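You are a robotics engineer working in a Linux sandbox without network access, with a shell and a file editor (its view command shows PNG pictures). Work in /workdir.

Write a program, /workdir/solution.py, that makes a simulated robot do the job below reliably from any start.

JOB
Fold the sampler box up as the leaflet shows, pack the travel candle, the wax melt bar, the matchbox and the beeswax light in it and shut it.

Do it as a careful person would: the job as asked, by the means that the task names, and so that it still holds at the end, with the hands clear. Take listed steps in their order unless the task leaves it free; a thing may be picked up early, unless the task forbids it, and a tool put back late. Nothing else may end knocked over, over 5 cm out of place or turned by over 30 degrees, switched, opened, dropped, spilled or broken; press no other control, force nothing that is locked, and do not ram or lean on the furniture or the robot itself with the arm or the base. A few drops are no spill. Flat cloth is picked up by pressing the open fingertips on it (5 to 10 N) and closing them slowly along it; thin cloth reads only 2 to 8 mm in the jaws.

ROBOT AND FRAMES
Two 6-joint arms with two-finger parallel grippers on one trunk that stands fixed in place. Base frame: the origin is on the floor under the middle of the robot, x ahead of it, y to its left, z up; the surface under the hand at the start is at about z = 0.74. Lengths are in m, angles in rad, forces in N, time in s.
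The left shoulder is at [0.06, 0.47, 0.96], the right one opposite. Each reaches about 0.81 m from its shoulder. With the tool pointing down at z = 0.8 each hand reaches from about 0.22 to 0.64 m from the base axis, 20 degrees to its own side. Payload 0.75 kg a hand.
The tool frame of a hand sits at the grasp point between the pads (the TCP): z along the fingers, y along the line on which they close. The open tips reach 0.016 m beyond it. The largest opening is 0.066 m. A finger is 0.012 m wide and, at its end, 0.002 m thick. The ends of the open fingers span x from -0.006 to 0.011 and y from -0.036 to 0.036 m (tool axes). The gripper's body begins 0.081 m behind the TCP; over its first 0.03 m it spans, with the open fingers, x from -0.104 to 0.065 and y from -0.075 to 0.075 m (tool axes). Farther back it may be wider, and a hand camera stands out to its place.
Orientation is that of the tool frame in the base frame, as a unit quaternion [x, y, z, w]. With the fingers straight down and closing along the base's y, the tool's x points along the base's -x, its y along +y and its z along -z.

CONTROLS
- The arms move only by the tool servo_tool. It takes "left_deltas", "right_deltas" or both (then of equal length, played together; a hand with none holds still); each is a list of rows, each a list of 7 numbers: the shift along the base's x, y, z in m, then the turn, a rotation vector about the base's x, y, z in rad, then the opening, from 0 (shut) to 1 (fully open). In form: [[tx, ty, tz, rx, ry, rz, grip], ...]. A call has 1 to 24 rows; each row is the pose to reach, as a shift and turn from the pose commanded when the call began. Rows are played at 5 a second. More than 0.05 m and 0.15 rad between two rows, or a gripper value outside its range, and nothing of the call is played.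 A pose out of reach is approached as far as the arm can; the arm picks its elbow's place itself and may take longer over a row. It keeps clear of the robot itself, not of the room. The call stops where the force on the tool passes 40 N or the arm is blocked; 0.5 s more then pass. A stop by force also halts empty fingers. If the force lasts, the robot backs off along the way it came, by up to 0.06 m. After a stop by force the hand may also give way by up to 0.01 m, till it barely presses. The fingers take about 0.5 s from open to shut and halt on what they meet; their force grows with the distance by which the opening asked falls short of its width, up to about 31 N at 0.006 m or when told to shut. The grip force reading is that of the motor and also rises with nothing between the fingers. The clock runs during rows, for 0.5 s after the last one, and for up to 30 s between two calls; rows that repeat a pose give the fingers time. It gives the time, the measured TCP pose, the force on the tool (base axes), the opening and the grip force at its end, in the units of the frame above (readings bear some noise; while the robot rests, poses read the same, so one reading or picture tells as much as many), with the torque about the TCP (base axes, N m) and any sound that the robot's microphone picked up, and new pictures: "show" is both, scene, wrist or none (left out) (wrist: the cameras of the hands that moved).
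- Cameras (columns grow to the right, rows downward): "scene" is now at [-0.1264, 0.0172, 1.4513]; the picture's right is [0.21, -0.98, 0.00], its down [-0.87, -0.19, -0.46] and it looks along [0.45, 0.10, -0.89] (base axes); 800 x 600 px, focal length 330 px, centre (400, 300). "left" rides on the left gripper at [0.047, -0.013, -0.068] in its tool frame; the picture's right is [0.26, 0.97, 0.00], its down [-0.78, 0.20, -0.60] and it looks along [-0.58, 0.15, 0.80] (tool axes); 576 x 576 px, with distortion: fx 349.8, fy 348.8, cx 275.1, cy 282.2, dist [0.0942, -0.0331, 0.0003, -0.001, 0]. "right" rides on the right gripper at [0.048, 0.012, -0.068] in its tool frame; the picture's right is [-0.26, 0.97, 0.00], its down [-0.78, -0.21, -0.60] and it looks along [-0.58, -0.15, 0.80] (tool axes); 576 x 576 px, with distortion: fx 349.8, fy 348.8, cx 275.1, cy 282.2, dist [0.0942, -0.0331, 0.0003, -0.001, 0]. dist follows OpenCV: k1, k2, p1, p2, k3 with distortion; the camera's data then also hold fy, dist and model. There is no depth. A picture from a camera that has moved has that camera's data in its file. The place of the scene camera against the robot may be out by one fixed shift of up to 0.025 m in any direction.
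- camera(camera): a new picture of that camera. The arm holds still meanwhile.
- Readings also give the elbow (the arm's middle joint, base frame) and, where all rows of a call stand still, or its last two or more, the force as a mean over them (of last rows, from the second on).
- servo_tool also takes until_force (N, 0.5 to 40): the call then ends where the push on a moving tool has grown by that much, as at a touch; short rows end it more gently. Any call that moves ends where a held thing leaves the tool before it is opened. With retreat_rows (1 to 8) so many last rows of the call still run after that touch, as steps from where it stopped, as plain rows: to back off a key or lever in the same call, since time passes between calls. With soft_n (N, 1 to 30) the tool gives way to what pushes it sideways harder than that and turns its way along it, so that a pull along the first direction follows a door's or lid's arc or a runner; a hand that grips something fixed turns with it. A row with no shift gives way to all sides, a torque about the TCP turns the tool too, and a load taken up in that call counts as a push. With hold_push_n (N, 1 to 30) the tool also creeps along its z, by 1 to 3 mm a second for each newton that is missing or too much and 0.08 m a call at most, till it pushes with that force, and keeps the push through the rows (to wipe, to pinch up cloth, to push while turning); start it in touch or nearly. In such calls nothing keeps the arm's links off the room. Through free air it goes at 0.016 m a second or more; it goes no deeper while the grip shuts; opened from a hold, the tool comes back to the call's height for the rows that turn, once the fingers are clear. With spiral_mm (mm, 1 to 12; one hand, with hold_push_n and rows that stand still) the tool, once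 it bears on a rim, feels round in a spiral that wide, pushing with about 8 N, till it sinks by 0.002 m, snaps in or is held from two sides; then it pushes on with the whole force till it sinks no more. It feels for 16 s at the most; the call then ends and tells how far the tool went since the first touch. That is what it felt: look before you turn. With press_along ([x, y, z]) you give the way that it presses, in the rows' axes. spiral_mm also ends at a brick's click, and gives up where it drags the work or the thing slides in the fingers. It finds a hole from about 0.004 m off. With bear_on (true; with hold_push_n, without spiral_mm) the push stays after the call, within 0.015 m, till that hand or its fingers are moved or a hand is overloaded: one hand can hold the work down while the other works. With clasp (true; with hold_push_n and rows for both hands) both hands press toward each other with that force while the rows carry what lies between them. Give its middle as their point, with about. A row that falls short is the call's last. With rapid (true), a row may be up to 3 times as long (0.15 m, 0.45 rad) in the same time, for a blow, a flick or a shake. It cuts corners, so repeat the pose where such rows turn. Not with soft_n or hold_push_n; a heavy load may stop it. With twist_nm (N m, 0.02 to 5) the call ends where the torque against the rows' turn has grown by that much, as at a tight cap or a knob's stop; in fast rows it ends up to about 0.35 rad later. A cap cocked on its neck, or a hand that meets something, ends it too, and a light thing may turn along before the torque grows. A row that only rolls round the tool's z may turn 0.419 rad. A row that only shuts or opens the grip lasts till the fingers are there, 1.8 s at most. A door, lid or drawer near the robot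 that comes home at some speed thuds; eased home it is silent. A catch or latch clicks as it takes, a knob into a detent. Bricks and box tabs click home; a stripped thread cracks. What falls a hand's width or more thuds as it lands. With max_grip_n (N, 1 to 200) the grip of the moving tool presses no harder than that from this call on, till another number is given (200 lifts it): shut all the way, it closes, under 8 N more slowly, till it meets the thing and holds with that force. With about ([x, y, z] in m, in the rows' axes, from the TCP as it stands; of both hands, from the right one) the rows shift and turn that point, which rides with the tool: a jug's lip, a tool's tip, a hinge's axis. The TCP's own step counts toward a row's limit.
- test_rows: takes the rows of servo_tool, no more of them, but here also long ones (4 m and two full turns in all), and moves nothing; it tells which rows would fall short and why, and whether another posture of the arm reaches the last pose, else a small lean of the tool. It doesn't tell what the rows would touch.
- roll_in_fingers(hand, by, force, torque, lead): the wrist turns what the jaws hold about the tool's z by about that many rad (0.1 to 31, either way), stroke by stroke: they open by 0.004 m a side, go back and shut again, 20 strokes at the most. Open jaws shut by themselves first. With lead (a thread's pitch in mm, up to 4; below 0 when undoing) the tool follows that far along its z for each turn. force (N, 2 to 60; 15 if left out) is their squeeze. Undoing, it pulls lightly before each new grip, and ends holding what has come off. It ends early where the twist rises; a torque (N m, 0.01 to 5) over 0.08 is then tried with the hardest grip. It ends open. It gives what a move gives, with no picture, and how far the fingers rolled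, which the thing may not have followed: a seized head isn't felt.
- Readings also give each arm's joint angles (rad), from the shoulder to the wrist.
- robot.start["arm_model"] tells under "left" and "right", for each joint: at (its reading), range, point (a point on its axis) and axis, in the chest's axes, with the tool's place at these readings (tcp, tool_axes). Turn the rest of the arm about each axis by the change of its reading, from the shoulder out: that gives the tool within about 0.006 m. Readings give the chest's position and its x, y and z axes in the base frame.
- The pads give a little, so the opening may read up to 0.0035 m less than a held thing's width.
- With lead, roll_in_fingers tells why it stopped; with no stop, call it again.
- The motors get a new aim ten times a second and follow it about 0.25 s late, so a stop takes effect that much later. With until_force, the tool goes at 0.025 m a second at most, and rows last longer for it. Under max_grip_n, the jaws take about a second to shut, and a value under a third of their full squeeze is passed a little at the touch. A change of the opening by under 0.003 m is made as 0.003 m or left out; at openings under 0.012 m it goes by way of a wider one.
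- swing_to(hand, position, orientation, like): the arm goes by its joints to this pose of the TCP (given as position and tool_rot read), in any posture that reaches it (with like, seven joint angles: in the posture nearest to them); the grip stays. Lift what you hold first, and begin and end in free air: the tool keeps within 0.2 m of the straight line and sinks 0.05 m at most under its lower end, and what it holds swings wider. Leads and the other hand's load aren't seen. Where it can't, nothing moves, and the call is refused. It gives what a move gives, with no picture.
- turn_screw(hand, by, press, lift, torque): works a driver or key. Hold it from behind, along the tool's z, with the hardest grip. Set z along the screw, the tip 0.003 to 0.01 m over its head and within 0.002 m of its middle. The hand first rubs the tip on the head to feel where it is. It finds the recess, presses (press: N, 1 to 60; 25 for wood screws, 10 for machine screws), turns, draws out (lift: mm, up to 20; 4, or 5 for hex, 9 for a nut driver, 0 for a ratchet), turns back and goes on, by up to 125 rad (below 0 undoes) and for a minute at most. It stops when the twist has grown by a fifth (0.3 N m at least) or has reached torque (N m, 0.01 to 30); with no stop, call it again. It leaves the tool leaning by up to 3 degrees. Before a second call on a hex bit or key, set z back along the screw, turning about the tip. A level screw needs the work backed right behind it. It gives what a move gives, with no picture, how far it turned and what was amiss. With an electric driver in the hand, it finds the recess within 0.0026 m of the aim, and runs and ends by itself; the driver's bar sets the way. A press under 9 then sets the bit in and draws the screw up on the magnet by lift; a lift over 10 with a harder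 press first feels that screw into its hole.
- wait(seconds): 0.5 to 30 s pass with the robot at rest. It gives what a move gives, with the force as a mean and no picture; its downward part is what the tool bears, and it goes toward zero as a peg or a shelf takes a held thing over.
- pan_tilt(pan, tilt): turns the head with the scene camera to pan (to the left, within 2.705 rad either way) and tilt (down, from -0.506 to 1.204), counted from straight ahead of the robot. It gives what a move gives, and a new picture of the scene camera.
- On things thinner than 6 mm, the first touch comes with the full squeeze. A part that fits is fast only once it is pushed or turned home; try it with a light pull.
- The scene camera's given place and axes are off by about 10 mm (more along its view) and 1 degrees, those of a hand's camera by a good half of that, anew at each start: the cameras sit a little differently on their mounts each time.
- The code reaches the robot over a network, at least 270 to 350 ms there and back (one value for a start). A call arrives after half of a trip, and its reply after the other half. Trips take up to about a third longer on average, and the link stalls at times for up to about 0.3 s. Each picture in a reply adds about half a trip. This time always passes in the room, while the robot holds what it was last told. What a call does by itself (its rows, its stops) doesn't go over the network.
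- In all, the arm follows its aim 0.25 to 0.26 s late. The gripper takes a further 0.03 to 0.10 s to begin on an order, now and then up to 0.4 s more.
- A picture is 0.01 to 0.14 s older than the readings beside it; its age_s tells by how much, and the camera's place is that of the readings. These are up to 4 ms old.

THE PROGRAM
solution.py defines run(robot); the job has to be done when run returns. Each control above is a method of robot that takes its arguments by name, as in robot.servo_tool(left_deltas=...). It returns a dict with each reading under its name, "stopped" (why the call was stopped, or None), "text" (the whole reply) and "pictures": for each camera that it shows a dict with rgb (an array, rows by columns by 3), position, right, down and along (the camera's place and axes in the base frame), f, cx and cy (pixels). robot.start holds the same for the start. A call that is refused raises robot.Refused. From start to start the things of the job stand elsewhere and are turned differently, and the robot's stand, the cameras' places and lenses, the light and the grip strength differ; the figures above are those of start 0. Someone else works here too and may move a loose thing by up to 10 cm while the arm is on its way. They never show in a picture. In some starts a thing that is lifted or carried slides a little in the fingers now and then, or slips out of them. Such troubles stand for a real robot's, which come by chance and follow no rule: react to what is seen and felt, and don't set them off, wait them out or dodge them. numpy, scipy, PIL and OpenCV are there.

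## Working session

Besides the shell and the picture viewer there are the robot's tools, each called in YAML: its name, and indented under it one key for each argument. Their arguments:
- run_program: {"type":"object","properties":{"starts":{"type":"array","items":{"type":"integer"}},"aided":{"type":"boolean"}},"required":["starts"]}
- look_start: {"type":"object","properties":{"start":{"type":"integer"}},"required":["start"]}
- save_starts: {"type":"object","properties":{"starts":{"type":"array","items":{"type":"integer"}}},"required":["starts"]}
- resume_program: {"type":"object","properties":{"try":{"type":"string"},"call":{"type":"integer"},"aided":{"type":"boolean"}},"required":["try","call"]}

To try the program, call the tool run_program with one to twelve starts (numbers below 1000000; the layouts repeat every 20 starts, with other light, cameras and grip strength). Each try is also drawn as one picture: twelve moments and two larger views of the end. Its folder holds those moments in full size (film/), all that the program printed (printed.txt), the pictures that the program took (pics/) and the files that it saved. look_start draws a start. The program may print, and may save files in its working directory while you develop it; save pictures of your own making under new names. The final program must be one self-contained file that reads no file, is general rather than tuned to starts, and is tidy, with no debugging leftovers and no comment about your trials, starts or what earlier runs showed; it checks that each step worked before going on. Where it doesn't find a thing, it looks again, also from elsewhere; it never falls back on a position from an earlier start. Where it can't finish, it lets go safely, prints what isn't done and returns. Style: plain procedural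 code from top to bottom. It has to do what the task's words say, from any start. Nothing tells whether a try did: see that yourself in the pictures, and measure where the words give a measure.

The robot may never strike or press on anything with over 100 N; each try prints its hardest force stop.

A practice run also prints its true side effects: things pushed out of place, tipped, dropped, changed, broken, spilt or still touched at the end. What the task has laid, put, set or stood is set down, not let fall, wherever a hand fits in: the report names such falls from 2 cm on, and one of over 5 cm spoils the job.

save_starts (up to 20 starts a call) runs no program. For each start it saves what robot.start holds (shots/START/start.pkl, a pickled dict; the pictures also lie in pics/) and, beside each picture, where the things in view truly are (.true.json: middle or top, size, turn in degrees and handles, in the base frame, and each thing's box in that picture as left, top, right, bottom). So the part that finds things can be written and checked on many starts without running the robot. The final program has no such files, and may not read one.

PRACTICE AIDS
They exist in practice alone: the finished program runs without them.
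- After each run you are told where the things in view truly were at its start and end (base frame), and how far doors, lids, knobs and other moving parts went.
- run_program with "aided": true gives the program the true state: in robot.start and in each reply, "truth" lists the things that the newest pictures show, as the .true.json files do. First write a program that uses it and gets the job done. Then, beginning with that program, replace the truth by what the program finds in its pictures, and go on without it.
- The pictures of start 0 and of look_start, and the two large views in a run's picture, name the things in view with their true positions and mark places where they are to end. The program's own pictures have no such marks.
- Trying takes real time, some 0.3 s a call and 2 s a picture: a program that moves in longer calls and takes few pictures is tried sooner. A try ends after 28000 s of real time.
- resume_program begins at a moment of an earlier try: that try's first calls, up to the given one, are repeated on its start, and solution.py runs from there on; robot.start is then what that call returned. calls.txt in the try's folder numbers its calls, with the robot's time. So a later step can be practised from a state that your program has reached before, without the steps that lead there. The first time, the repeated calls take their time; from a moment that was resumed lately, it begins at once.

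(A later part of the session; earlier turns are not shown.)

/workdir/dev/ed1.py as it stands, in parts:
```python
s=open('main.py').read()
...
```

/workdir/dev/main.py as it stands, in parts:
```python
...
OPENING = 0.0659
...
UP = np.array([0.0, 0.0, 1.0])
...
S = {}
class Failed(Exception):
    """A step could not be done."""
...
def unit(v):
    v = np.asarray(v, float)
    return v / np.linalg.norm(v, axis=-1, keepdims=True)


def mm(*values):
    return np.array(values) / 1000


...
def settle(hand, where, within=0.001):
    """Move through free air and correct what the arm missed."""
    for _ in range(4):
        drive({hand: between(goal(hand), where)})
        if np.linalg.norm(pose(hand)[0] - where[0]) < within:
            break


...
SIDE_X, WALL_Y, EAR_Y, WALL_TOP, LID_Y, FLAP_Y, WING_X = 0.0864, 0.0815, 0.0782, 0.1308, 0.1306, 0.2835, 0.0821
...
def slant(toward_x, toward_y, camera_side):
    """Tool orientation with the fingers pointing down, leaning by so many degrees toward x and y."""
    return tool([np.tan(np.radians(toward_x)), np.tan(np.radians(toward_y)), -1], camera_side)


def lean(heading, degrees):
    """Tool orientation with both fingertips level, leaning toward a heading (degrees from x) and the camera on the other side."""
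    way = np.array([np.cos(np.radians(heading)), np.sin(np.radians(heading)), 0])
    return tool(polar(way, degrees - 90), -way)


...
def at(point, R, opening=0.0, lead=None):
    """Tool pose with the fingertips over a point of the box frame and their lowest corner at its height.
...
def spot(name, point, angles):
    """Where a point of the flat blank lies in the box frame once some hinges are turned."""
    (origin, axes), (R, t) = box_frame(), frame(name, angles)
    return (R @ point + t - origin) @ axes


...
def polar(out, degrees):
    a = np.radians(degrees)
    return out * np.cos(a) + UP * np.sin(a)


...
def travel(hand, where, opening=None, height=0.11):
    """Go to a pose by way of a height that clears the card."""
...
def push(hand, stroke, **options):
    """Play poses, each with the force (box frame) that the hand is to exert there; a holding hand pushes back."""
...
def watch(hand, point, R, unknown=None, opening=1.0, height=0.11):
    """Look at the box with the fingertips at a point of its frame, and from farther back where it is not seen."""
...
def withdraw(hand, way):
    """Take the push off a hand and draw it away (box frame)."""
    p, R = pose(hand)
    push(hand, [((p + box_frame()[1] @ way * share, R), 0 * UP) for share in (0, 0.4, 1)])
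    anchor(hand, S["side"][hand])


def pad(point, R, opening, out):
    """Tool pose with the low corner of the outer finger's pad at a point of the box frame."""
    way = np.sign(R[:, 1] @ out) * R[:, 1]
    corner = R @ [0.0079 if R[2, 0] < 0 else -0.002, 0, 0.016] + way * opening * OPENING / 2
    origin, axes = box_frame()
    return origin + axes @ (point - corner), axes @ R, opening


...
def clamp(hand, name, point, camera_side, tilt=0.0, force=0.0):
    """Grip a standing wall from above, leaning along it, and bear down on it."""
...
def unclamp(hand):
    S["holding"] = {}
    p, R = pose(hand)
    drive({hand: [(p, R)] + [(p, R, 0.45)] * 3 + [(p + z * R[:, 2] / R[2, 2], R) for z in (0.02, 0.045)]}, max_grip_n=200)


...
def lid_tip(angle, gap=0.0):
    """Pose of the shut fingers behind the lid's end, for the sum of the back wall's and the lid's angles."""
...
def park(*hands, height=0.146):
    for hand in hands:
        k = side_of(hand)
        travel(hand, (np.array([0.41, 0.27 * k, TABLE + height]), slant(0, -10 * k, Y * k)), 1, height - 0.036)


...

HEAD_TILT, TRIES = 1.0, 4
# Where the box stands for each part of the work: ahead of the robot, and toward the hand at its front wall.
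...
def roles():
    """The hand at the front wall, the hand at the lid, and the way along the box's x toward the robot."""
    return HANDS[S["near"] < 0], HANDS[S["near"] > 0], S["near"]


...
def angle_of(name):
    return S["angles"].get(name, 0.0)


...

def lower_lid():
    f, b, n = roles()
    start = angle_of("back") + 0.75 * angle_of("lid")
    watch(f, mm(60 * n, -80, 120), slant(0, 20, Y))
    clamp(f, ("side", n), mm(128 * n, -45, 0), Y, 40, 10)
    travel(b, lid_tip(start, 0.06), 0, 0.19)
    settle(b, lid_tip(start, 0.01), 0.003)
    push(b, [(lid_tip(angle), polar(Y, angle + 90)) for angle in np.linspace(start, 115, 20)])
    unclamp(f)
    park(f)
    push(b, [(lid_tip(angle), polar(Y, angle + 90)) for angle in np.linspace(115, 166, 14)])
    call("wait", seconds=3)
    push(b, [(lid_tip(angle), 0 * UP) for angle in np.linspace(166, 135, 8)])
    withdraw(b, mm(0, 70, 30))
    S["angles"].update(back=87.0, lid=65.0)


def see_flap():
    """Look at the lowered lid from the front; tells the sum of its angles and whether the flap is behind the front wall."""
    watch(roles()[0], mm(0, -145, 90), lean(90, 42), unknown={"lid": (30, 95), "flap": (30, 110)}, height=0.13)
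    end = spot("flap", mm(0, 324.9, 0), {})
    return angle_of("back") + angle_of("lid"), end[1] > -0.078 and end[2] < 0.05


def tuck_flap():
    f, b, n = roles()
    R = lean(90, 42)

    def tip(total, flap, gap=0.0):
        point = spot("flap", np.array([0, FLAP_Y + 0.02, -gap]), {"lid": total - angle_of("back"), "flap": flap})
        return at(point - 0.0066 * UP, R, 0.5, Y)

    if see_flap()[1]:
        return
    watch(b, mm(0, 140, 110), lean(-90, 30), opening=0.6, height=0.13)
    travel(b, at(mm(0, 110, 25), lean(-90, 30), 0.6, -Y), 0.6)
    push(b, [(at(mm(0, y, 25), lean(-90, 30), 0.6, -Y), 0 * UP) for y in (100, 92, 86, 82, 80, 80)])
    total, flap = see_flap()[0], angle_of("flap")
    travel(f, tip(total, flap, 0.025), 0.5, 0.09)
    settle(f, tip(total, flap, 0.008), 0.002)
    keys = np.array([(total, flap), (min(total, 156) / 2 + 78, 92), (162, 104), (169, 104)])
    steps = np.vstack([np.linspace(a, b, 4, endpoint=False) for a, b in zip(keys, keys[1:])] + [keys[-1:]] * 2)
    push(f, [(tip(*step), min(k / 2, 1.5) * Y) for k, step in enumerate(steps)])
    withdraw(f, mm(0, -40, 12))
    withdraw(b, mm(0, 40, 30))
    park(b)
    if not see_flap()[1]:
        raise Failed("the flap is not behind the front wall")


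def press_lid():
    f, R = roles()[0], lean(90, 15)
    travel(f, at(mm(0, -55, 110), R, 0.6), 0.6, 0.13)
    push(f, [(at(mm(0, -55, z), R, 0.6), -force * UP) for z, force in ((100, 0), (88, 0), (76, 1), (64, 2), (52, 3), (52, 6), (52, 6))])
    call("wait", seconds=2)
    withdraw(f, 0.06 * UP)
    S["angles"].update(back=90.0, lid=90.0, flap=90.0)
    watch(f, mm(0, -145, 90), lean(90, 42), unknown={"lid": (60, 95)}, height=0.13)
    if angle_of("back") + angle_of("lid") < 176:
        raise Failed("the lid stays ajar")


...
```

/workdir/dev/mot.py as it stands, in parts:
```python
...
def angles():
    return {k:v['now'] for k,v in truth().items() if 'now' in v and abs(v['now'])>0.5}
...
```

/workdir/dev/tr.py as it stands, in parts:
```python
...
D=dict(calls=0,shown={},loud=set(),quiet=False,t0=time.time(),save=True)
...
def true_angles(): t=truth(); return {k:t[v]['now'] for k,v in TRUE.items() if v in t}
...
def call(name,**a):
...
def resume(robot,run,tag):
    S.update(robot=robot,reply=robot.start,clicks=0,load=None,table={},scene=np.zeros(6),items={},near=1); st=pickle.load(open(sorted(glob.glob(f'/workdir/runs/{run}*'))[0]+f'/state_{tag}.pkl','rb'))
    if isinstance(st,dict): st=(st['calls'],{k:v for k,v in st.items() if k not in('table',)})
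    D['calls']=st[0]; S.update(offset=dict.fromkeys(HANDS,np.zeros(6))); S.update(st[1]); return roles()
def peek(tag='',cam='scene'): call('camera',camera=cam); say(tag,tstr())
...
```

```bash
cd /workdir; for s in 7 18; do echo == $s; sed -n '/== raise_lid/,$p' runs/097_start$s/trace.txt | cut -c1-220 | head -48; done; ls runs/097_start7 | head -5; ls runs/097_start7/film
```

```text
== 7
#555 == raise_lid t=1155 real=1630
#557 look l 0.79 r=(0 0 -0) d=(1 -4 -0)    !front=95/89 !fear+=84/90
#560 look r 0.94 r=(-0 -0 0) d=(-0 5 0) back=0/0 lid=0/-0   !front=95/89 !fear+=84/90
#563 look l 0.83 r=(0 0 -0) d=(2 -0 -5)    !fear+=84/90
#571 look r 0.98 r=(-0 0 1) d=(2 2 -3) flap=60/61 T: box=(382 -5 3 180) tilt=2  !fear+=84/90
#584 look r 0.97 r=(0 -0 0) d=(0 -1 4) back=19 lid=8/9 T:flap=58 box=(383 -4 0 180)  !fear+=84/90
#584 == lower_lid t=1225 real=1741
#587 look l 0.81 r=(-0 0 -0) d=(2 -1 -4)    !fear+=85/90
#600 lower_lid r tip=(-0 215 106) miss=(0 2 -0) F=(2 1 -4) w=0 T:lid=19 box=(383 -2 4 179) tilt=3
#602 lower_lid r tip=(0 166 148) miss=(0 1 -1) F=(1 2 -4) w=0 T:lid=21 bear+=85 box=(382 -1 5 179) tilt=3
#604 lower_lid r tip=(1 116 167) miss=(0 1 -2) F=(5 4 1) w=0 T:lid=24 bear+=87 box=(382 -1 5 179) tilt=3
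#606 lower_lid r tip=(2 67 170) miss=(0 1 -2) F=(5 5 1) w=0 T: box=(382 -1 5 179) tilt=3
#608 lower_lid r tip=(1 30 159) miss=(-0 1 -2) F=(4 7 1) w=0 T:lid=26 bear+=90 box=(382 -1 5 179) tilt=3
#613 lower_lid r tip=(2 16 147) miss=(0 0 -1) F=(6 6 2) w=0 T:back=90 lid=32 bear-=90 box=(380 3 0 180)
#615 lower_lid r tip=(1 -2 123) miss=(-0 2 0) F=(4 6 2) w=0 T:lid=48
#617 lower_lid r tip=(1 -15 94) miss=(-0 1 -0) F=(5 5 3) w=0 T:lid=67
#619 lower_lid r tip=(1 -18 80) miss=(-0 0 0) F=(5 5 3) w=0 T:lid=76
#622 lower_lid r tip=(2 -11 106) miss=(2 1 -0) F=(-6 -6 -3) w=0 T:back=87 lid=63
#624 lower_lid r tip=(2 7 136) miss=(2 1 -0) F=(-5 -4 -2) w=0 T:back=76 lid=57
#625 == tuck_flap t=1297 real=1862
#627 look l 0.69 r=(-0 -1 0) d=(-0 -6 7) lid=33/47 flap=71/58[15] T:back=57  !back=89/57 !fear+=79/90
#629 look r 0.44 FAILED r=(-0 0 1) d=(-14 2 -2)  T:back=50 lid=43  !back=89/50 !lid=33/43 !flap=71/58 !fear+=79/90
#629 find_box 0.16 (439 -5 198) 
#629 look r 0.29 FAILED r=(-0 -0 2) d=(2 -22 -2)    !back=88/50 !lid=33/43 !flap=71/58 !fear+=79/90
#631 look r 0.47 FAILED r=(0 0 0) d=(-15 -2 4)    !back=89/50 !lid=33/43 !flap=71/58 !fear+=79/90
#631 find_box 0.16 (439 -8 191) 
#631 look r 0.28 FAILED r=(-0 0 2) d=(12 -7 -7)    !back=89/50 !lid=32/43 !flap=71/58 !fear+=79/90
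#633 look r 0.46 FAILED r=(-0 0 0) d=(-15 -0 1)    !back=89/50 !lid=33/43 !flap=71/58 !fear+=79/90
#633 find_box 0.15 (497 28 199) 
#633 look r 0.23 FAILED r=(0 -0 2) d=(7 3 2)    !back=88/50 !lid=33/43 !flap=71/58 !fear+=79/90
#633 tuck flap: the box is not seen
#637 find_box 0.25 (342 -1 137) 
#638 find_box 0.26 (341 -0 137) 
#638 tuck flap: the box is not seen
#638 saved z
== 18
#546 == raise_lid t=1196 real=1807
#548 look l 0.75 r=(-0 0 -1) d=(3 -7 -0)  T: box=(391 -2 0 179)  !front=95/89
#556 look l 0.84 r=(-0 0 0) d=(0 -7 0)  T: box=(391 -5 0 179)  !front=96/89 !top=89/84
#559 look r 0.91 r=(0 -0 0) d=(0 5 1) back=0/0 lid=0/-0   !front=96/89 !top=90/84
#562 look l 0.82 r=(-0 -0 -0) d=(-1 2 -1)    !front=97/89 !top=89/84
#569 look r 0.94 r=(0 0 0) d=(5 -3 -0) flap=63/62   !front=97/89 !top=89/84
#585 look r 0.95 r=(-0 -0 1) d=(0 -3 -0) back=17/17 lid=13/13 T:top=83 inner=96 flap=59  !front=96/90 !top=90/83
#585 == lower_lid t=1286 real=1944
#588 look l 0.69 r=(0 0 -0) d=(1 3 -1)    !front=96/90 !top=89/83
#601 lower_lid r tip=(-1 209 111) miss=(0 -1 0) F=(1 2 -4) w=0 T:lid=25
#603 lower_lid r tip=(1 162 151) miss=(1 0 -0) F=(0 1 -3) w=0 T:lid=30 bear+=85 box=(388 -3 2 178) tilt=1
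#605 lower_lid r tip=(1 112 169) miss=(1 -0 -1) F=(6 5 1) w=0 T:lid=35 bear+=86
#607 lower_lid r tip=(2 65 171) miss=(0 -0 -1) F=(5 5 0) w=0 
#609 lower_lid r tip=(1 29 162) miss=(-0 -0 0) F=(5 6 2) w=0 T:bear+=89
#614 lower_lid r tip=(1 15 148) miss=(-0 -2 1) F=(4 5 2) w=0 T:back=90 bear-=90
#616 lower_lid r tip=(1 -5 126) miss=(-0 -2 3) F=(3 5 3) w=0 T:lid=49
#618 lower_lid r tip=(1 -17 97) miss=(-0 -1 3) F=(4 6 3) w=0 T:lid=66
#620 lower_lid r tip=(1 -20 81) miss=(-0 -2 2) F=(4 5 3) w=0 T:lid=75
#623 lower_lid r tip=(0 -12 107) miss=(0 -0 1) F=(-5 -6 -2) w=0 T:back=88 lid=63
#625 lower_lid r tip=(0 5 136) miss=(0 -0 -0) F=(-6 -5 -2) w=0 T:back=78 lid=58
#626 == tuck_flap t=1360 real=2075
#628 look l 0.59 FAILED r=(-1 -0 0) d=(1 -5 -1) lid=25/48 flap=87/59 T:back=58 bear+=87 bear-=87  !front=99/90 !top=91/83 !back=90/58 !bear+=80/87
#628 find_box 0.43 (357 -140 166) 
#628 look l 0.52 FAILED r=(0 -1 -1) d=(-5 -11 -0) lid=65/48 flap=64/59   !front=97/90 !top=89/83 !back=87/58 !bear+=80/87
#630 look l 0.65 r=(-1 -0 0) d=(0 -5 -2) lid=30/47 flap=71/59   !front=99/90 !top=88/83 !back=87/57 !bear+=81/87
#632 look r 0.46 FAILED r=(0 0 0) d=(-18 5 -1)  T:back=50 lid=42  !front=99/89 !top=88/83 !back=88/50 !lid=30/42 !flap=71/59 !bear+=81/86
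#632 find_box 0.19 (433 -12 192) 
#632 look r 0.29 FAILED r=(-0 0 -3) d=(6 -21 1)    !front=99/89 !top=88/83 !back=87/50 !lid=30/42 !flap=71/59 !bear+=80/86
#634 look r 0.51 FAILED r=(0 -0 -0) d=(8 6 0)    !front=99/89 !top=88/83 !back=87/50 !lid=31/42 !flap=71/59 !bear+=81/86
#634 find_box 0.16 (454 -5 198) 
#634 look r 0.29 FAILED r=(-0 -0 3) d=(16 -19 2)    !front=99/89 !top=88/83 !back=87/50 !lid=30/42 !flap=71/59 !bear+=80/86
#636 look r 0.50 FAILED r=(0 0 0) d=(-18 3 2)    !front=99/89 !top=88/83 !back=88/50 !lid=30/42 !flap=71/59 !bear+=81/86
#636 find_box 0.16 (439 -10 193) 
#636 look r 0.33 FAILED r=(-0 0 1) d=(-7 -12 -8)    !front=99/89 !top=88/83 !back=86/50 !lid=30/42 !flap=71/59 !bear+=79/86
#636 tuck flap: the box is not seen
#640 find_box 0.28 (357 -21 136) 
#641 find_box 0.27 (355 -18 136) 
#641 tuck flap: the box is not seen
#641 saved z
calls.txt
film
film.png
fit0005l.jpg
fit0007l.jpg
00_0s.png
01_43s.png
02_90s.png
03_146s.png
04_237s.png
05_367s.png
06_508s.png
07_664s.png
08_822s.png
09_1016s.png
10_1254s.png
11_1335s.png
```

```bash
cd /workdir; cat dev/mont.py; python dev/mont.py 097_start7 3 0.8 fit0627l fit0629r fit0584r; ls runs/097_start7/pics | tail -5; ls -la runs/097_start7/film.png
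```

```text
import sys,glob,cv2,numpy as np
# usage: mont.py rundir(or 'last') cols scale names...
d=sys.argv[1]
if d=='last': d=sorted(glob.glob('/workdir/runs/*'))[-1]
elif not d.startswith('/'): d=glob.glob('/workdir/runs/'+d+'*')[0]
cols=int(sys.argv[2]); sc=float(sys.argv[3]); names=sys.argv[4:]
fs=[]
for n in names:
    if n.startswith('last'):
        fs+=sorted(glob.glob(d+'/pics/*.png'))[-int(n[4:]):]
    else: fs+=sorted(glob.glob(d+'/pics/'+n+'*.png')) or sorted(glob.glob(d+'/'+n+'*.png')) or sorted(glob.glob(d+'/'+n+'*.jpg'))
ims=[]
for f in fs:
    im=cv2.imread(f)
    if im.shape[:2]==(600,800): im=im[100:484,208:592]
    im=cv2.resize(im,(576,576),interpolation=cv2.INTER_CUBIC)
    im=(255*(im/255.)**0.75).astype(np.uint8)
    im=cv2.resize(im,None,fx=sc,fy=sc,interpolation=cv2.INTER_AREA if sc<1 else cv2.INTER_CUBIC)
    cv2.putText(im,f.split('/')[-1][:-4],(4,16),0,0.55,(0,255,255),2); ims.append(im)
while len(ims)%cols: ims.append(ims[0]*0)
cv2.imwrite('/workdir/pics/m.png',np.vstack([np.hstack(ims[r:r+cols]) for r in range(0,len(ims),cols)]))
694_right.png
698_scene.json
698_scene.png
699_scene.json
699_scene.png
-rw-r--r-- 1 agent agent 1010616 Jan  1  1970 runs/097_start7/film.png
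```

View /workdir/runs/097_start7/film.png

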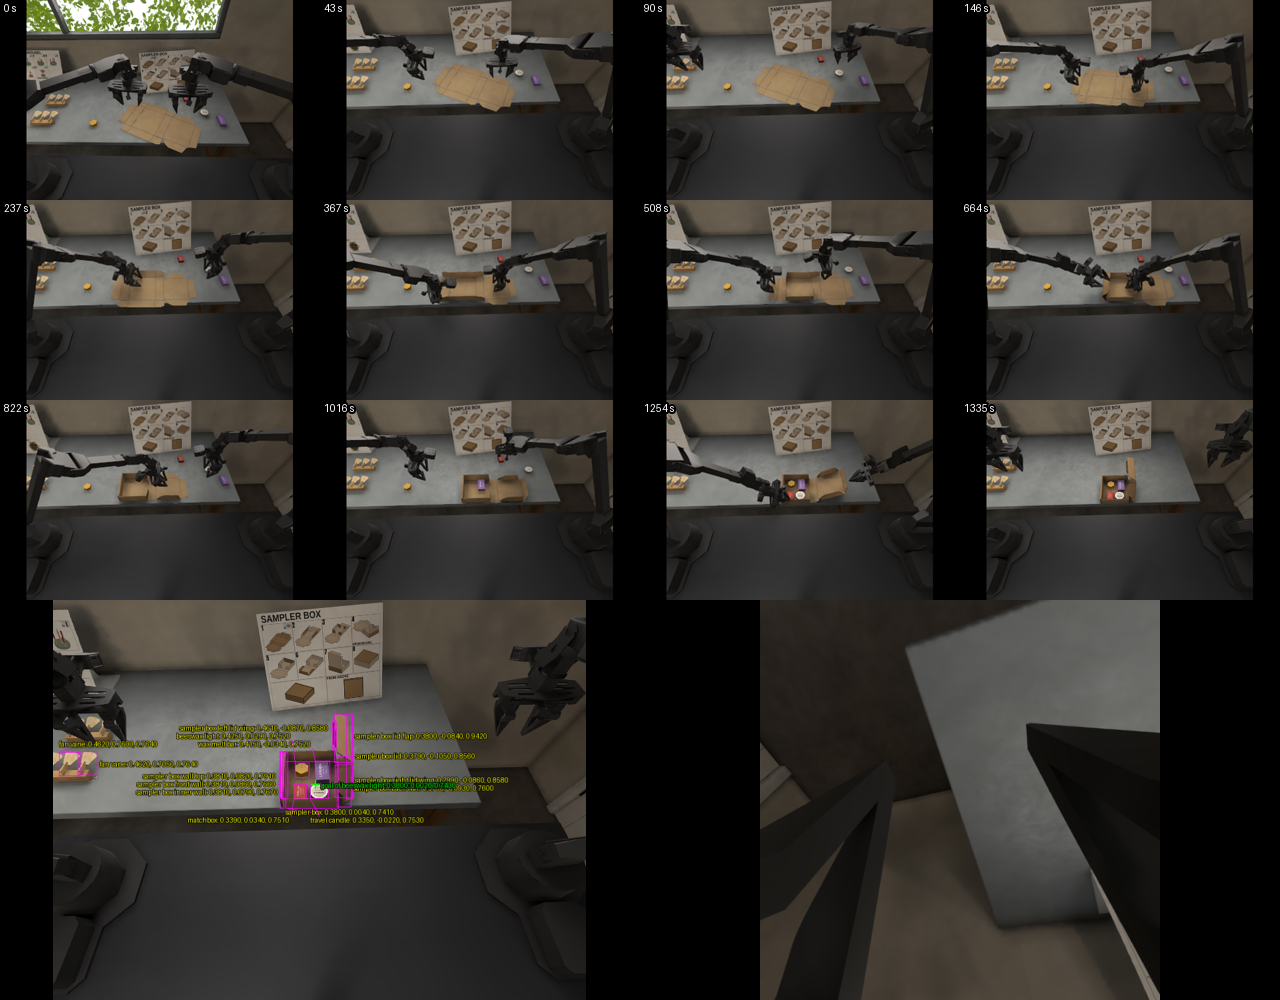

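```bash
cd /workdir; cat dev/ed1.py | head -20; cp dev/main.py dev/main_v3.py
cat > dev/edlib.py <<'EOF'
import re
P='/workdir/dev/main.py'
class Ed:
    def __init__(s): s.t=open(P).read()
    def rep(s,a,b):
        assert s.t.count(a)==1,(s.t.count(a),a); s.t=s.t.replace(a,b)
    def fn(s,name,new):
        m=re.search(r'^def '+name+r'\(.*?(?=^\S)',s.t+'\nX',re.S|re.M); assert m,name
        s.t=s.t[:m.start()]+(new.strip('\n')+'\n\n\n' if new else '')+s.t[m.end():]
    def save(s): compile(s.t,P,'exec'); open(P,'w').write(s.t.rstrip('\n')+'\n')
EOF
cat > solution.py <<'EOF'
import sys; sys.path.insert(0,'/workdir/dev')
from tr import *
def flap_tip(total, flap, gap=0.0):
    point = spot("flap", np.array([0, FLAP_Y + 0.02, -gap]), {"lid": total - angle_of("back"), "flap": flap})
    return at(point - 0.0066 * UP, lean(90, 42), 0.5, Y)
@guarded
def run(robot):
    f,b,n=resume(robot,'097_start7','608'); D.update(loud={'run'},chunk=3,force=34,camera='scene')
    unclamp(f); park(f)
    push(b, [(lid_tip(angle), polar(Y, angle + 90)) for angle in np.linspace(115, 156, 12)])
EOF
ls runs/097_start7/state_6*; sed -n 600,615p runs/097_start7/calls.txt | cut -c1-150
```

```text
s=open('main.py').read()
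def rep(a,b,n=1):
    global s
    assert s.count(a)==n,(a,s.count(a)); s=s.replace(a,b)
def fn(name,new):
    global s
    i=s.index(f'\ndef {name}(')+1; j=s.index('\n\n\n',i); s=s[:i]+new.strip('\n')+s[j:]
fn('true_pose','''
def true_pose(hand, q):
    """The tool's pose for some joint readings, set right by what the hand's camera has shown."""
    p, R = forward(hand, q + S["offset"][hand])[:2]
    return p + S["shift"][hand], S["twist"][hand] @ R
''')
fn('solve','''
def solve(hand, q, p, R):
    q, short = inverse(hand, q + S["offset"][hand], p - S["shift"][hand], S["twist"][hand].T @ R)
    return q - S["offset"][hand], short
''')
rep('arm={}, shift={},','arm={}, offset={}, shift={},')
rep('S["shift"][hand], S["twist"][hand] = np.zeros(3), np.eye(3)','S["offset"][hand], S["shift"][hand], S["twist"][hand] = np.zeros(6), np.zeros(3), np.eye(3)')
runs/097_start7/state_625.pkl
runs/097_start7/state_627.pkl
runs/097_start7/state_629.pkl
runs/097_start7/state_63.pkl
runs/097_start7/state_631.pkl
runs/097_start7/state_633.pkl
600 1260.0 s camera
601 1262.0 s servo_tool
602 1262.2 s camera
603 1264.2 s servo_tool
604 1264.5 s camera
605 1266.5 s servo_tool
606 1266.7 s camera
607 1268.7 s servo_tool
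608 1269.0 s camera
609 1271.5 s servo_tool
610 1277.2 s servo_tool
611 1279.0 s servo_tool
612 1280.8 s servo_tool
613 1281.0 s camera
614 1283.0 s servo_tool
615 1283.3 s camera
```

```bash
cd /workdir; cat > dev/e2.py <<'EOF'
from edlib import *
e=Ed()
e.fn('lower_lid','''
def lower_lid():
    """Swing the lid over the box till its wings are inside, and keep it there."""
    f, b, n = roles()
    start = angle_of("back") + 0.75 * angle_of("lid")
    watch(f, mm(60 * n, -80, 120), slant(0, 20, Y))
    clamp(f, ("side", n), mm(128 * n, -45, 0), Y, 40, 10)
    travel(b, lid_tip(start, 0.06), 0, 0.19)
    settle(b, lid_tip(start, 0.01), 0.003)
    push(b, [(lid_tip(angle), polar(Y, angle + 90)) for angle in np.linspace(start, 115, 20)])
    unclamp(f)
    park(f)
    push(b, [(lid_tip(angle), polar(Y, angle + 90)) for angle in np.linspace(115, AJAR, 12)])
    S["angles"].update(back=89.0, lid=AJAR - 89.0)
''')
e.fn('tuck_flap','''
def tuck_flap():
    """Push the flap in with one hand while the other brings the lid down."""
    f, b, n = roles()
    R = lean(90, 42)

    def tip(total, flap, gap=0.0):
        point = spot("flap", np.array([0, FLAP_Y + 0.02, -gap]), {"lid": total - angle_of("back"), "flap": flap})
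        return at(point - 0.0066 * UP, R, 0.5, Y)

    total, flap = see_flap()[0], angle_of("flap")
    travel(f, tip(total, flap, 0.025), 0.5, 0.09)
    settle(f, tip(total, flap, 0.008), 0.002)
    keys = np.array([(total, flap), (159, 92), (162, 104), (169, 104)])
    steps = np.vstack([np.linspace(a, b, 4, endpoint=False) for a, b in zip(keys, keys[1:])] + [keys[-1:]] * 2)
    push(f, [(tip(*step), min(k / 2, 1.5) * Y) for k, step in enumerate(steps)])
    push(b, [(lid_tip(angle), polar(Y, angle + 90)) for angle in np.linspace(AJAR, 170, 6)])
    withdraw(f, mm(0, -40, 12))
''')
e.fn('press_lid','''
def press_lid():
    f, b, n = roles()
    push(b, [(lid_tip(angle), -force * UP) for angle, force in ((171, 1), (174, 1), (177, 2), (180, 2), (181, 4), (181, 6), (181, 6))])
    call("wait", seconds=5)
    withdraw(b, 0.06 * UP)
    S["angles"].update(back=90.0, lid=90.0, flap=90.0)
    watch(f, mm(0, -145, 90), lean(90, 42), unknown={"lid": (60, 95)}, height=0.13)
    if angle_of("back") + angle_of("lid") < 176:
        raise Failed("the lid stays ajar")
''')
e.rep('HEAD_TILT, TRIES = 1.0, 4','HEAD_TILT, TRIES, AJAR = 1.0, 4, 156.0')
e.save()
EOF
cd dev; python e2.py; cd ..
cat > solution.py <<'EOF'
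import sys; sys.path.insert(0,'/workdir/dev')
from tr import *
@guarded
def run(robot):
    f,b,n=resume(robot,'097_start7','584'); D.update(loud={'tuck_flap','press_lid'},chunk=2,force=34,camera='scene',print=True); M.TRIES=1
    print(steps(robot,15))
    for k in range(3): call('wait',seconds=20); peek()
    print(true_angles())
EOF
```

```text
(no output)
```

resume_program:
  try: "097_start7"
  call: 584
  aided: true

```text
start 7: the program ran to its end; ended at 1389 s after 62 calls; force stops 0; side effects: sampler lid is still touched; picture: runs/098_start7/film.png
truly, at the start (base frame, m): sampler box middle [0.454, 0.077, 0.741], turned 157.0 degrees; travel candle middle [0.511, -0.29, 0.75], turned 103.0 degrees; sampler box inside top [0.454, 0.075, 0.743], turned 157.0 degrees; wax melt bar middle [0.45, -0.385, 0.749], turned 3.0 degrees; matchbox middle [0.655, -0.183, 0.748], turned 8.0 degrees; beeswax light middle [0.423, 0.427, 0.749], turned 41.0 degrees; sampler box right side middle [0.352, 0.121, 0.741], turned to 0.0 degrees (shut 90.0, open 0.0); sampler box right back ear middle [0.31, 0.024, 0.741], turned to 0.0 degrees (shut 90.0, open 0.0); sampler box right front ear middle [0.395, 0.22, 0.741], turned to -0.0 degrees (shut 90.0, open 0.0); sampler box right lid wing middle [0.278, -0.076, 0.741], turned to 0.0 degrees (shut 90.0, open 0.0); sampler box front wall middle [0.497, 0.175, 0.741], turned to -0.0 degrees (shut 90.0, open 0.0); sampler box back wall middle [0.412, -0.02, 0.741], turned to -0.0 degrees (shut 90.0, open 0.0); sampler box lid middle [0.372, -0.113, 0.741], turned to -0.0 degrees (shut 90.0, open 0.0); sampler box lid flap middle [0.333, -0.202, 0.741], turned to 0.0 degrees (shut 90.0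, open 0.0); sampler box wall top middle [0.508, 0.2, 0.741], turned to -0.0 degrees (shut 90.0, open 0.0); sampler box inner wall middle [0.519, 0.225, 0.741], turned to 0.0 degrees (shut 90.0, open 0.0)
truly, at the end (base frame, m): sampler box middle [0.381, -0.007, 0.741], turned -179.0 degrees; travel candle middle [0.336, -0.035, 0.753], turned 90.0 degrees; wax melt bar middle [0.416, -0.044, 0.752], turned 3.0 degrees; matchbox middle [0.339, 0.024, 0.751], turned 1.0 degrees; sampler box lid flap middle [0.38, 0.052, 0.882], turned to 3.2 degrees (shut 90.0, open 0.0); sampler box lid middle [0.381, -0.03, 0.831], turned to 64.5 degrees (shut 90.0, open 0.0); sampler box wall top middle [0.379, 0.071, 0.791], turned to 84.8 degrees (shut 90.0, open 0.0); sampler box left lid wing middle [0.463, -0.015, 0.817], turned to 91.1 degrees (shut 90.0, open 0.0); sampler box right lid wing middle [0.3, -0.019, 0.817], turned to 92.6 degrees (shut 90.0, open 0.0); sampler box front wall middle [0.379, 0.075, 0.766], turned to 89.4 degrees (shut 90.0, open 0.0); sampler box inner wall middle [0.379, 0.068, 0.767], turned to 94.3 degrees (shut 90.0, open 0.0); sampler box left side middle [0.468, -0.005, 0.766], turned to 89.0 degrees (shut 90.0, open 0.0); sampler box right side middle [0.294, -0.009, 0.766], turned to 89.0 degrees (shut 90.0, open 0.0); sampler box back wall middle [0.383, -0.092, 0.766], turned to 83.1 degrees (shut 90.0, open 0.0); sampler box left back ear middle [0.442, -0.085, 0.766], turned to 89.1 degrees (shut 90.0, open 0.0); sampler box right back ear middle [0.323, -0.087, 0.766], turned to 89.0 degrees (shut 90.0, open 0.0)
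truly, parts that move: sampler box right side turns from 90 (shut) to 0 (open) degrees: 0 at the start, 0 to 145.4 on the way, 89 at the end; sampler box right back ear turns from 90 (shut) to 0 (open) degrees: 0 at the start, -25.4 to 140.2 on the way, 89 at the end; sampler box right front ear turns from 90 (shut) to 0 (open) degrees: -0 at the start, -25.4 to 141.9 on the way, 89.7 at the end; sampler box right lid wing turns from 90 (shut) to 0 (open) degrees: 0 at the start, -0.1 to 160.4 on the way, 92.6 at the end; sampler box front wall turns from 90 (shut) to 0 (open) degrees: -0 at the start, -1.6 to 91.2 on the way, 89.4 at the end; sampler box back wall turns from 90 (shut) to 0 (open) degrees: -0 at the start, -1.4 to 90.6 on the way, 83.1 at the end; sampler box lid turns from 90 (shut) to 0 (open) degrees: -0 at the start, -0.3 to 91 on the way, 64.5 at the end; sampler box lid flap turns from 90 (shut) to 0 (open) degrees: 0 at the start, -17.8 to 107.4 on the way, 3.2 at the end
#584 == lower_lid t=1226 real=1685
#587 look l 0.77 r=(-0 0 -0) d=(2 -1 -3)  T:front=89 top=85 inner=95 lid=9 flap=58 side+=89 fear+=90 wing+=93 side-=89 fear-=90 box=(383 -4 0 180)  !fear+=84/90
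#603 == tuck_flap t=1274 real=1770
#605 look l 0.71 r=(1 -0 -2) d=(7 -8 4) lid=66/64 flap=56/58 T:back=90 wing-=91 box=(379 3 0 180) 
#609 tuck_flap l tip=(17 -78 96) miss=(0 -1 0) F=(3 -4 2) w=33 T:lid=66 flap=67
#611 tuck_flap l tip=(18 -73 88) miss=(-0 -1 -1) F=(3 -4 3) w=33 T:back=85 lid=73 box=(379 0 0 -180)
#613 tuck_flap l tip=(18 -70 82) miss=(0 -0 -1) F=(2 -5 3) w=33 T: box=(379 -4 0 -179)
#615 tuck_flap l tip=(18 -69 78) miss=(-0 -1 -0) F=(4 -5 3) w=33 T:lid=76
#617 tuck_flap l tip=(19 -70 69) miss=(1 -2 -2) F=(1 -1 2) w=33 T:lid=78 box=(380 -8 0 -179)
#619 tuck_flap l tip=(19 -71 60) miss=(1 -2 -2) F=(-0 -0 3) w=33 T:lid=81
#621 tuck_flap l tip=(19 -73 56) miss=(0 -3 -2) F=(0 -1 3) w=33 
#623 tuck_flap r tip=(1 -15 91) miss=(-0 1 -2) F=(6 6 0) w=0 
#625 tuck_flap r tip=(2 -16 81) miss=(1 1 -1) F=(5 5 1) w=0 
#627 tuck_flap r tip=(1 -19 72) miss=(0 -0 1) F=(4 5 3) w=0 T:back=87 lid=85 flap=56
#628 == press_lid t=1305 real=1849
#630 press_lid r tip=(1 -21 67) miss=(0 -1 3) F=(4 4 5) w=0 T:flap=43
#632 press_lid r tip=(-0 -24 62) miss=(-1 -5 12) F=(6 7 13) w=0 T:back=91 lid=87 flap=19
#634 press_lid r tip=(-0 -24 60) miss=(-4 -9 21) F=(-1 -2 18) w=0 T:lid=90 flap=-2
#636 press_lid r tip=(-0 -23 60) miss=(-4 -8 21) F=(-1 -3 16) w=0 T:flap=-5
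#640 look l 0.71 r=(-0 -0 1) d=(-3 11 3) lid=64/68 T:back=84 flap=3  !flap=90/3
press lid: the lid stays ajar
#640 press lid: the lid stays ajar
False
#642  T:lid=66
#644  
#646  
{'front': 89.4, 'top': 84.8, 'inner': 94.3, 'back': 83.1, 'lid': 64.5, 'flap': 3.2, ('side', 1): 89.0, ('wing', 1): 92.6, ('side', -1): 89.0, ('wing', -1): 91.1}
#646 saved z
```

```bash
cd /workdir; cat > dev/e3.py <<'EOF'
from edlib import *
e=Ed()
e.fn('see_flap','''
def corner_grip(total, flap, gap=0.0, width=0.033):
    """Pose with one fingertip on the flap and the other on the lid, for the sum of the back wall's and the lid's angles."""
    low = spot("flap", np.array([0, FLAP_Y + 0.023, 0]), {"lid": total - angle_of("back"), "flap": flap})
    lean_by = np.degrees(np.arcsin(0.023 * np.sin(np.radians(flap)) / width)) + total - 180
    return pad(low + gap * unit([0, -1, 2.5]), slant(0, max(lean_by, 10), S["near"] * X), width / OPENING, -Y)
''')
e.fn('tuck_flap','''
def tuck_flap():
    """Take the lid over by its front corner, back the box with the other hand, and bring the flap down behind the front wall."""
    f, b, n = roles()
    watch(f, mm(80 * n, -100, 140), slant(-15 * n, 20, n * X), unknown={"lid": (55, 80), "flap": (0, 110)}, height=0.14)
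    total, flap = angle_of("back") + angle_of("lid"), angle_of("flap")
    travel(f, corner_grip(total, flap, 0.035)[:2], 0.5, 0.14)
    settle(f, corner_grip(total, flap, 0.012)[:2], 0.002)
    push(f, [(corner_grip(angle, flap, gap), 0 * UP) for angle, gap in ((total, 0.006), (total, 0), (AJAR + 2, 0), (AJAR + 2, 0))])
    withdraw(b, mm(0, 50, 40))
    R = lean(-90, 35)
    travel(b, at(mm(0, 105, 40), R, 0.6), 0.6, 0.12)
    settle(b, at(mm(0, 92, 40), R, 0.6), 0.002)
    push(b, [(at(mm(0, y, 40), R, 0.6), 0 * UP) for y in (88, 85, 83, 83)])
    keys = np.array([(AJAR + 2, flap), (AJAR + 2, 92), (161, 110), (169, 108)])
    steps = np.vstack([np.linspace(one, two, 4, endpoint=False) for one, two in zip(keys, keys[1:])] + [keys[-1:]] * 2)
    push(f, [(corner_grip(*step), min(k / 3, 2) * Y) for k, step in enumerate(steps)])
''')
e.fn('press_lid','''
def press_lid():
    f, b, n = roles()

    def on_lid(total, lean_by=12, opening=1.0):
        return pad(spot("lid", np.array([0, FLAP_Y - 0.032, 0]), {"lid": total - angle_of("back")}), slant(0, lean_by, n * X), opening, Y)

    push(f, [(on_lid(169, lean_by, opening), 0 * UP) for lean_by, opening in ((24, 0.55), (19, 0.65), (15, 0.75), (12, 0.87), (12, 1))])
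    push(f, [(on_lid(total), -force * UP) for total, force in ((171, 1), (174, 1), (177, 2), (180, 2), (181, 3), (181, 4), (181, 4))])
    call("wait", seconds=5)
    withdraw(f, 0.06 * UP)
    withdraw(b, mm(0, 40, 40))
    S["angles"].update(back=90.0, lid=90.0, flap=90.0)
    watch(f, mm(80 * n, -100, 120), slant(-15 * n, 20, n * X), unknown={"lid": (60, 95)}, height=0.13)
    if angle_of("back") + angle_of("lid") < 176:
        raise Failed("the lid stays ajar")
''')
e.save()
EOF
cd dev; python e3.py; cat t35.py; cat dry.py | head -70
```

```text
import sys; sys.path.insert(0,'/workdir/dev')
from dry import *
patch(); detail('pry','sweep','raise_front','roll','lift_lid','swing_ear','watch'); LIM.update(railx=0.17,table=0.02,hands=0.035); LIM['card ']=0.004
M.pushing=lambda h,w,*a:true_pose(h,solve(h,S['goal'][h],*w[:2])[0])+w[2:]
dry(2); S["box"]=station(SIDES_AT)
a,b=map(int,sys.argv[1:3])
for i,(name,fn,*x) in enumerate(M.STEPS):
    if i<5 or i>=b or (x and x[0] in ITEMS): continue
    S['check']=i>=a; S['box']=station({5:SIDES_AT,6:SIDES_AT,7:FRONT_AT,8:FRONT_AT,9:WINGS_AT}.get(i,PACKING_AT))
    if i>=a: T(name,fn,*x)
    else:
        import io,contextlib
        with contextlib.redirect_stdout(io.StringIO()): fn(*x)
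        LOG.clear()
"""dev only: clearances and dry runs of main.py"""
import main as M, pickle, json, sys
from main import *
from scipy.spatial import cKDTree
def _hull(A,B,n=14):
    A,B=np.array(A,float),np.array(B,float); out=[]
    for k in np.linspace(0,1,n):
        Q=A+(B-A)*k
        for a,b in zip(Q,np.roll(Q,-1,0)): out+=list(np.linspace(a,b,max(2,int(np.linalg.norm(b-a)/6)+1)))
    return np.array(out)
def _box(x0,x1,y0,y1,z0,z1):
    g=[np.linspace(a,b,int(abs(b-a)/7)+2) for a,b in((x0,x1),(y0,y1),(z0,z1))]
    P=np.stack(np.meshgrid(*g,indexing='ij'),-1); m=np.ones(P.shape[:3],bool); m[1:-1,1:-1,1:-1]=False; return P[m]
_rect=lambda x0,x1,y0,y1,z:[(x0,y0,z),(x1,y0,z),(x1,y1,z),(x0,y1,z)]
FINGER=np.vstack([_hull(_rect(-2,7.9,0,2.1,16),_rect(-29,28,4,24,-56),19),_hull(_rect(-29,28,4,24,-56),_rect(-22,22,3,23,-81),5)])
BODY={'rail':_box(-26,26,-76,76,-108,-81),'plate':_box(-44,-26,-30,30,-110,-92),'motor':_box(-48,14,-20,20,-146,-108),
 'cam':np.vstack([_box(40,65,-24,24,-102,-76),_box(26,45,-18,18,-100,-90)]),
 'd405':np.vstack([_hull([(-72,-22,-122),(-72,22,-122),(-88,22,-148),(-88,-22,-148)],[(-112,-22,-100),(-112,22,-100),(-130,22,-128),(-130,-22,-128)],8),_box(-75,-48,-20,20,-146,-122)]),
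 'wrist':_box(-28,28,-28,28,-200,-146)}
def cloud(hand,q,grip):
    p,R=true_pose(hand,q); pts=forward(hand,q)[2]; w=grip*OPENING*500
    parts={'finger':np.vstack([(FINGER+[0,w,0])*[1,s,1] for s in(1,-1)]),**BODY}
    out={k:p+v/1000@R.T for k,v in parts.items()}
    a=unit(pts[2]-pts[4]); u=unit(np.cross(a,UP)); v=np.cross(a,u)
    out['forearm']=np.array([pts[4]+a*t+0.033*(u*np.cos(k)+v*np.sin(k)) for t in np.arange(0,0.2,0.015) for k in np.arange(0,6.28,0.5)])
    return out
def panel_dist(P,angles):
    R,t=fold(angles); best=(9,None)
    for i,n in enumerate(NAMES):
        L=(P-t[i])@R[i]; o=cv2.convexHull(PANELS[n]['outline'].astype(np.float32))[:,0]; sd=unit(np.roll(o,-1,0)-o)
        d=-(sd[:,0]*(L[:,1:2]-o[:,1])-sd[:,1]*(L[:,:1]-o[:,0])).min(1); z=np.abs(L[:,2]-CARD/2)-CARD/2
        dist=np.where((d>0)|(z>0),np.hypot(np.maximum(d,0),np.maximum(z,0)),np.maximum(d,z)).min()
        if dist<best[0]: best=(dist,n)
    return best
def gaps(qs,grips,angles):
    C={h:cloud(h,qs[h],grips[h]) for h in HANDS}; out={}
    lab={h:np.array([k for k,v in C[h].items() for _ in v]) for h in HANDS}; A,B=[np.vstack(list(C[h].values())) for h in HANDS]
    d,i=cKDTree(B).query(A,distance_upper_bound=0.06); k=d.argmin()
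    out['hands']=(min(d[k],0.06),f"{lab['left'][k]}/{lab['right'][min(i[k],len(B)-1)]}")
    for h in HANDS:
        body=np.vstack([v for k,v in C[h].items() if k!='finger']); l=lab[h][len(C[h]['finger']):]; k=body[:,2].argmin()
        out['table '+h[0]]=(body[k,2]-TABLE,l[k]); low=body[body[:,2]<TABLE+0.26]
        if len(low): out['card '+h[0]]=panel_dist(low[::2],angles)
    return out

class Rb: pass
LOG=[]
def note(e):
    f=sys._getframe(2); names=[]
    while f and len(names)<6:
        if f.f_code.co_filename.endswith('main.py'): names.append((f.f_code.co_name,f.f_lineno))
        f=f.f_back
    w=names[0][0] if names else ''; names=[n for n in names if n[0] not in('travel','push','settle','shut_fingers')]; w+=f':{names[0][1]}' if names else ''
    LOG.append({k:(v[0],f'{v[1]} {w}'.strip()) for k,v in e.items()})
def fake_drive(paths,touch=False,**o):
    rows=schedule(paths); S['ncalls']+=(len(rows)+23)//24; S['nrows']+=len(rows)
    for k,row in enumerate(rows):
        for h,st in row.items():
            S['command'][h],S['goal'][h],S['side'][h],S['grip'][h]=st
            q=S['goal'][h]; pts=forward(h,q)[2]; p,R=forward(h,q)[:2]
            lo,hi=S['arm'][h]['range'].T; g=np.minimum(q-lo,hi-q)
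            note({'plimt '+h[0]:(g.min(),f'j{g.argmin()}'),'pitch '+h[0]:(abs(q[4]),''),'reach '+h[0]:(0.608-np.linalg.norm(pts[4]-pts[1]),''),'railx '+h[0]:(min((p+R@[0,y,-0.095])[0] for y in(-0.076,0.076)),'')})
        if S['check'] and (k%3==0 or k==len(rows)-1): note({a:(v[0],f'{v[1]} {k}/{len(rows)}') for a,v in gaps(S['goal'],S['grip'],S['angles']).items()})
def after(name,fn):
    old=getattr(M,name)
    def w(*a,**k): r=old(*a,**k); fn(*a,**k); return r
    setattr(M,name,w)
def patch():
    M.drive=fake_drive; M.joints=lambda h:S['goal'][h] if h in S['goal'] else np.array(S['reply'][h+'_joint angles'])[JOINTS]
    M.look=lambda *a,**k:True; M.pose=goal; M.call=lambda *a,**k:None; M.spy=lambda *a:0.0; M.holds=lambda *a:True
```

resume_program:
  try: "097_start7"
  call: 584
  aided: true

```text
start 7: the program ran to its end; ended at 1407 s after 76 calls; force stops 0; side effects: none; picture: runs/099_start7/film.png
truly, at the start (base frame, m): sampler box middle [0.454, 0.077, 0.741], turned 157.0 degrees; travel candle middle [0.511, -0.29, 0.75], turned 103.0 degrees; sampler box inside top [0.454, 0.075, 0.743], turned 157.0 degrees; wax melt bar middle [0.45, -0.385, 0.749], turned 3.0 degrees; matchbox middle [0.655, -0.183, 0.748], turned 8.0 degrees; beeswax light middle [0.423, 0.427, 0.749], turned 41.0 degrees; sampler box right side middle [0.352, 0.121, 0.741], turned to 0.0 degrees (shut 90.0, open 0.0); sampler box right back ear middle [0.31, 0.024, 0.741], turned to 0.0 degrees (shut 90.0, open 0.0); sampler box right front ear middle [0.395, 0.22, 0.741], turned to -0.0 degrees (shut 90.0, open 0.0); sampler box right lid wing middle [0.278, -0.076, 0.741], turned to 0.0 degrees (shut 90.0, open 0.0); sampler box front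 wall middle [0.497, 0.175, 0.741], turned to -0.0 degrees (shut 90.0, open 0.0); sampler box back wall middle [0.412, -0.02, 0.741], turned to -0.0 degrees (shut 90.0, open 0.0); sampler box lid middle [0.372, -0.113, 0.741], turned to -0.0 degrees (shut 90.0, open 0.0); sampler box lid flap middle [0.333, -0.202, 0.741], turned to 0.0 degrees (shut 90.0, open 0.0); sampler box wall top middle [0.508, 0.2, 0.741], turned to -0.0 degrees (shut 90.0, open 0.0); sampler box inner wall middle [0.519, 0.225, 0.741], turned to 0.0 degrees (shut 90.0, open 0.0)
truly, at the end (base frame, m): sampler box middle [0.375, 0.017, 0.741], turned -180.0 degrees; matchbox middle [0.334, 0.047, 0.751], turned 0.0 degrees; sampler box back wall middle [0.375, -0.066, 0.766], turned to 87.4 degrees (shut 90.0, open 0.0); sampler box right front ear middle [0.317, 0.095, 0.766], turned to 89.6 degrees (shut 90.0, open 0.0); sampler box wall top middle [0.375, 0.096, 0.791], turned to 84.6 degrees (shut 90.0, open 0.0); sampler box lid flap middle [0.375, 0.087, 0.772], turned to 87.6 degrees (shut 90.0, open 0.0); sampler box lid middle [0.375, 0.01, 0.791], turned to 91.9 degrees (shut 90.0, open 0.0); sampler box front wall middle [0.375, 0.099, 0.766], turned to 89.4 degrees (shut 90.0, open 0.0); sampler box inner wall middle [0.375, 0.092, 0.767], turned to 94.5 degrees (shut 90.0, open 0.0); sampler box right lid wing middle [0.294, 0.013, 0.773], turned to 93.0 degrees (shut 90.0, open 0.0); sampler box right side middle [0.288, 0.017, 0.766], turned to 89.5 degrees (shut 90.0, open 0.0); sampler box left side middle [0.462, 0.017, 0.766], turned to 89.5 degrees (shut 90.0, open 0.0)
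truly, parts that move: sampler box right side turns from 90 (shut) to 0 (open) degrees: 0 at the start, 0 to 89.5 on the way, 89.5 at the end; sampler box right back ear turns from 90 (shut) to 0 (open) degrees: 0 at the start, 0 to 90 on the way, 89.4 at the end; sampler box right front ear turns from 90 (shut) to 0 (open) degrees: -0 at the start, -0 to 89.9 on the way, 89.6 at the end; sampler box right lid wing turns from 90 (shut) to 0 (open) degrees: 0 at the start, 0 to 93.1 on the way, 93 at the end; sampler box front wall turns from 90 (shut) to 0 (open) degrees: -0 at the start, -0 to 89.4 on the way, 89.4 at the end; sampler box back wall turns from 90 (shut) to 0 (open) degrees: -0 at the start, -0 to 90.5 on the way, 87.4 at the end; sampler box lid turns from 90 (shut) to 0 (open) degrees: -0 at the start, -0 to 92.4 on the way, 91.9 at the end; sampler box lid flap turns from 90 (shut) to 0 (open) degrees: 0 at the start, 0 to 126.9 on the way, 87.6 at the end
#584 == lower_lid t=1226 real=1
#587 look l 0.78 r=(-0 0 -0) d=(3 6 -0)  T:front=89 top=85 inner=95 lid=9 flap=58 side+=89 fear+=90 bear+=81 wing+=93 side-=89 box=(383 -4 0 180)  !fear+=84/90
#603 == tuck_flap t=1273 real=74
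#605 look l 0.84 r=(-0 -0 0) d=(4 -20 3) lid=62/60 flap=57/58 T:back=90 bear+=90 bear-=90 wing-=91 box=(377 11 0 -180)  !bear+=81/90
#612 tuck_flap l tip=(4 -58 115) miss=(-1 1 -1) F=(4 -6 1) w=33 T:back=89 lid=62 flap=62
#614 tuck_flap l tip=(6 -62 100) miss=(1 3 0) F=(-4 6 -0) w=33 T:lid=68 flap=64
#619 tuck_flap r tip=(-1 86 42) miss=(-1 1 -1) F=(5 7 1) w=40 
#621 tuck_flap r tip=(-1 84 42) miss=(-1 1 -1) F=(6 7 2) w=40 T:back=90 flap=66
#623 tuck_flap l tip=(6 -61 97) miss=(-0 0 -1) F=(-6 4 -1) w=33 T:flap=76
#625 tuck_flap l tip=(6 -56 95) miss=(-1 -1 -0) F=(-5 2 -0) w=33 T:flap=95
#627 tuck_flap l tip=(6 -51 89) miss=(-2 -3 -3) F=(-2 -5 3) w=34 T:lid=70 flap=112 box=(376 14 0 -180)
#629 tuck_flap l tip=(6 -47 86) miss=(-2 -2 -2) F=(4 -9 2) w=34 T:flap=122
#631 tuck_flap l tip=(7 -46 81) miss=(-1 -0 -0) F=(-6 3 0) w=34 T:lid=72 flap=127
#633 tuck_flap l tip=(8 -48 71) miss=(-0 -1 -0) F=(-1 -0 2) w=34 T:lid=76
#635 tuck_flap l tip=(8 -49 67) miss=(0 -1 -0) F=(-2 0 4) w=34 
#635 == press_lid t=1314 real=164
#637 press_lid l tip=(7 -55 68) miss=(2 2 -0) F=(4 -6 2) w=44 T:lid=77 flap=101
#639 press_lid l tip=(7 -61 70) miss=(2 4 1) F=(5 -4 2) w=58 T:flap=96
#641 press_lid l tip=(7 -65 69) miss=(2 4 1) F=(-4 7 -1) w=66 T: box=(375 17 0 -180)
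#643 press_lid l tip=(8 -70 54) miss=(3 2 -2) F=(-1 2 4) w=66 T:lid=85 flap=94
#645 press_lid l tip=(8 -71 40) miss=(2 3 -2) F=(-0 1 4) w=66 T:lid=92 flap=89
#647 press_lid l tip=(8 -72 39) miss=(1 4 2) F=(3 -2 9) w=66 
#649 press_lid l tip=(8 -72 39) miss=(1 4 2) F=(3 -2 8) w=66 
#654 look l 0.82 r=(0 0 -0) d=(4 -7 3) lid=92/92 T:back=87  !bear+=81/89
True
#656  
#658  
#660  
{'front': 89.4, 'top': 84.6, 'inner': 94.5, 'back': 87.4, 'lid': 91.9, 'flap': 87.6, ('front ear', 1): 89.6, ('back ear', 1): 89.4, ('wing', 1): 93.0, ('back ear', -1): 89.4}
#660 saved z
```

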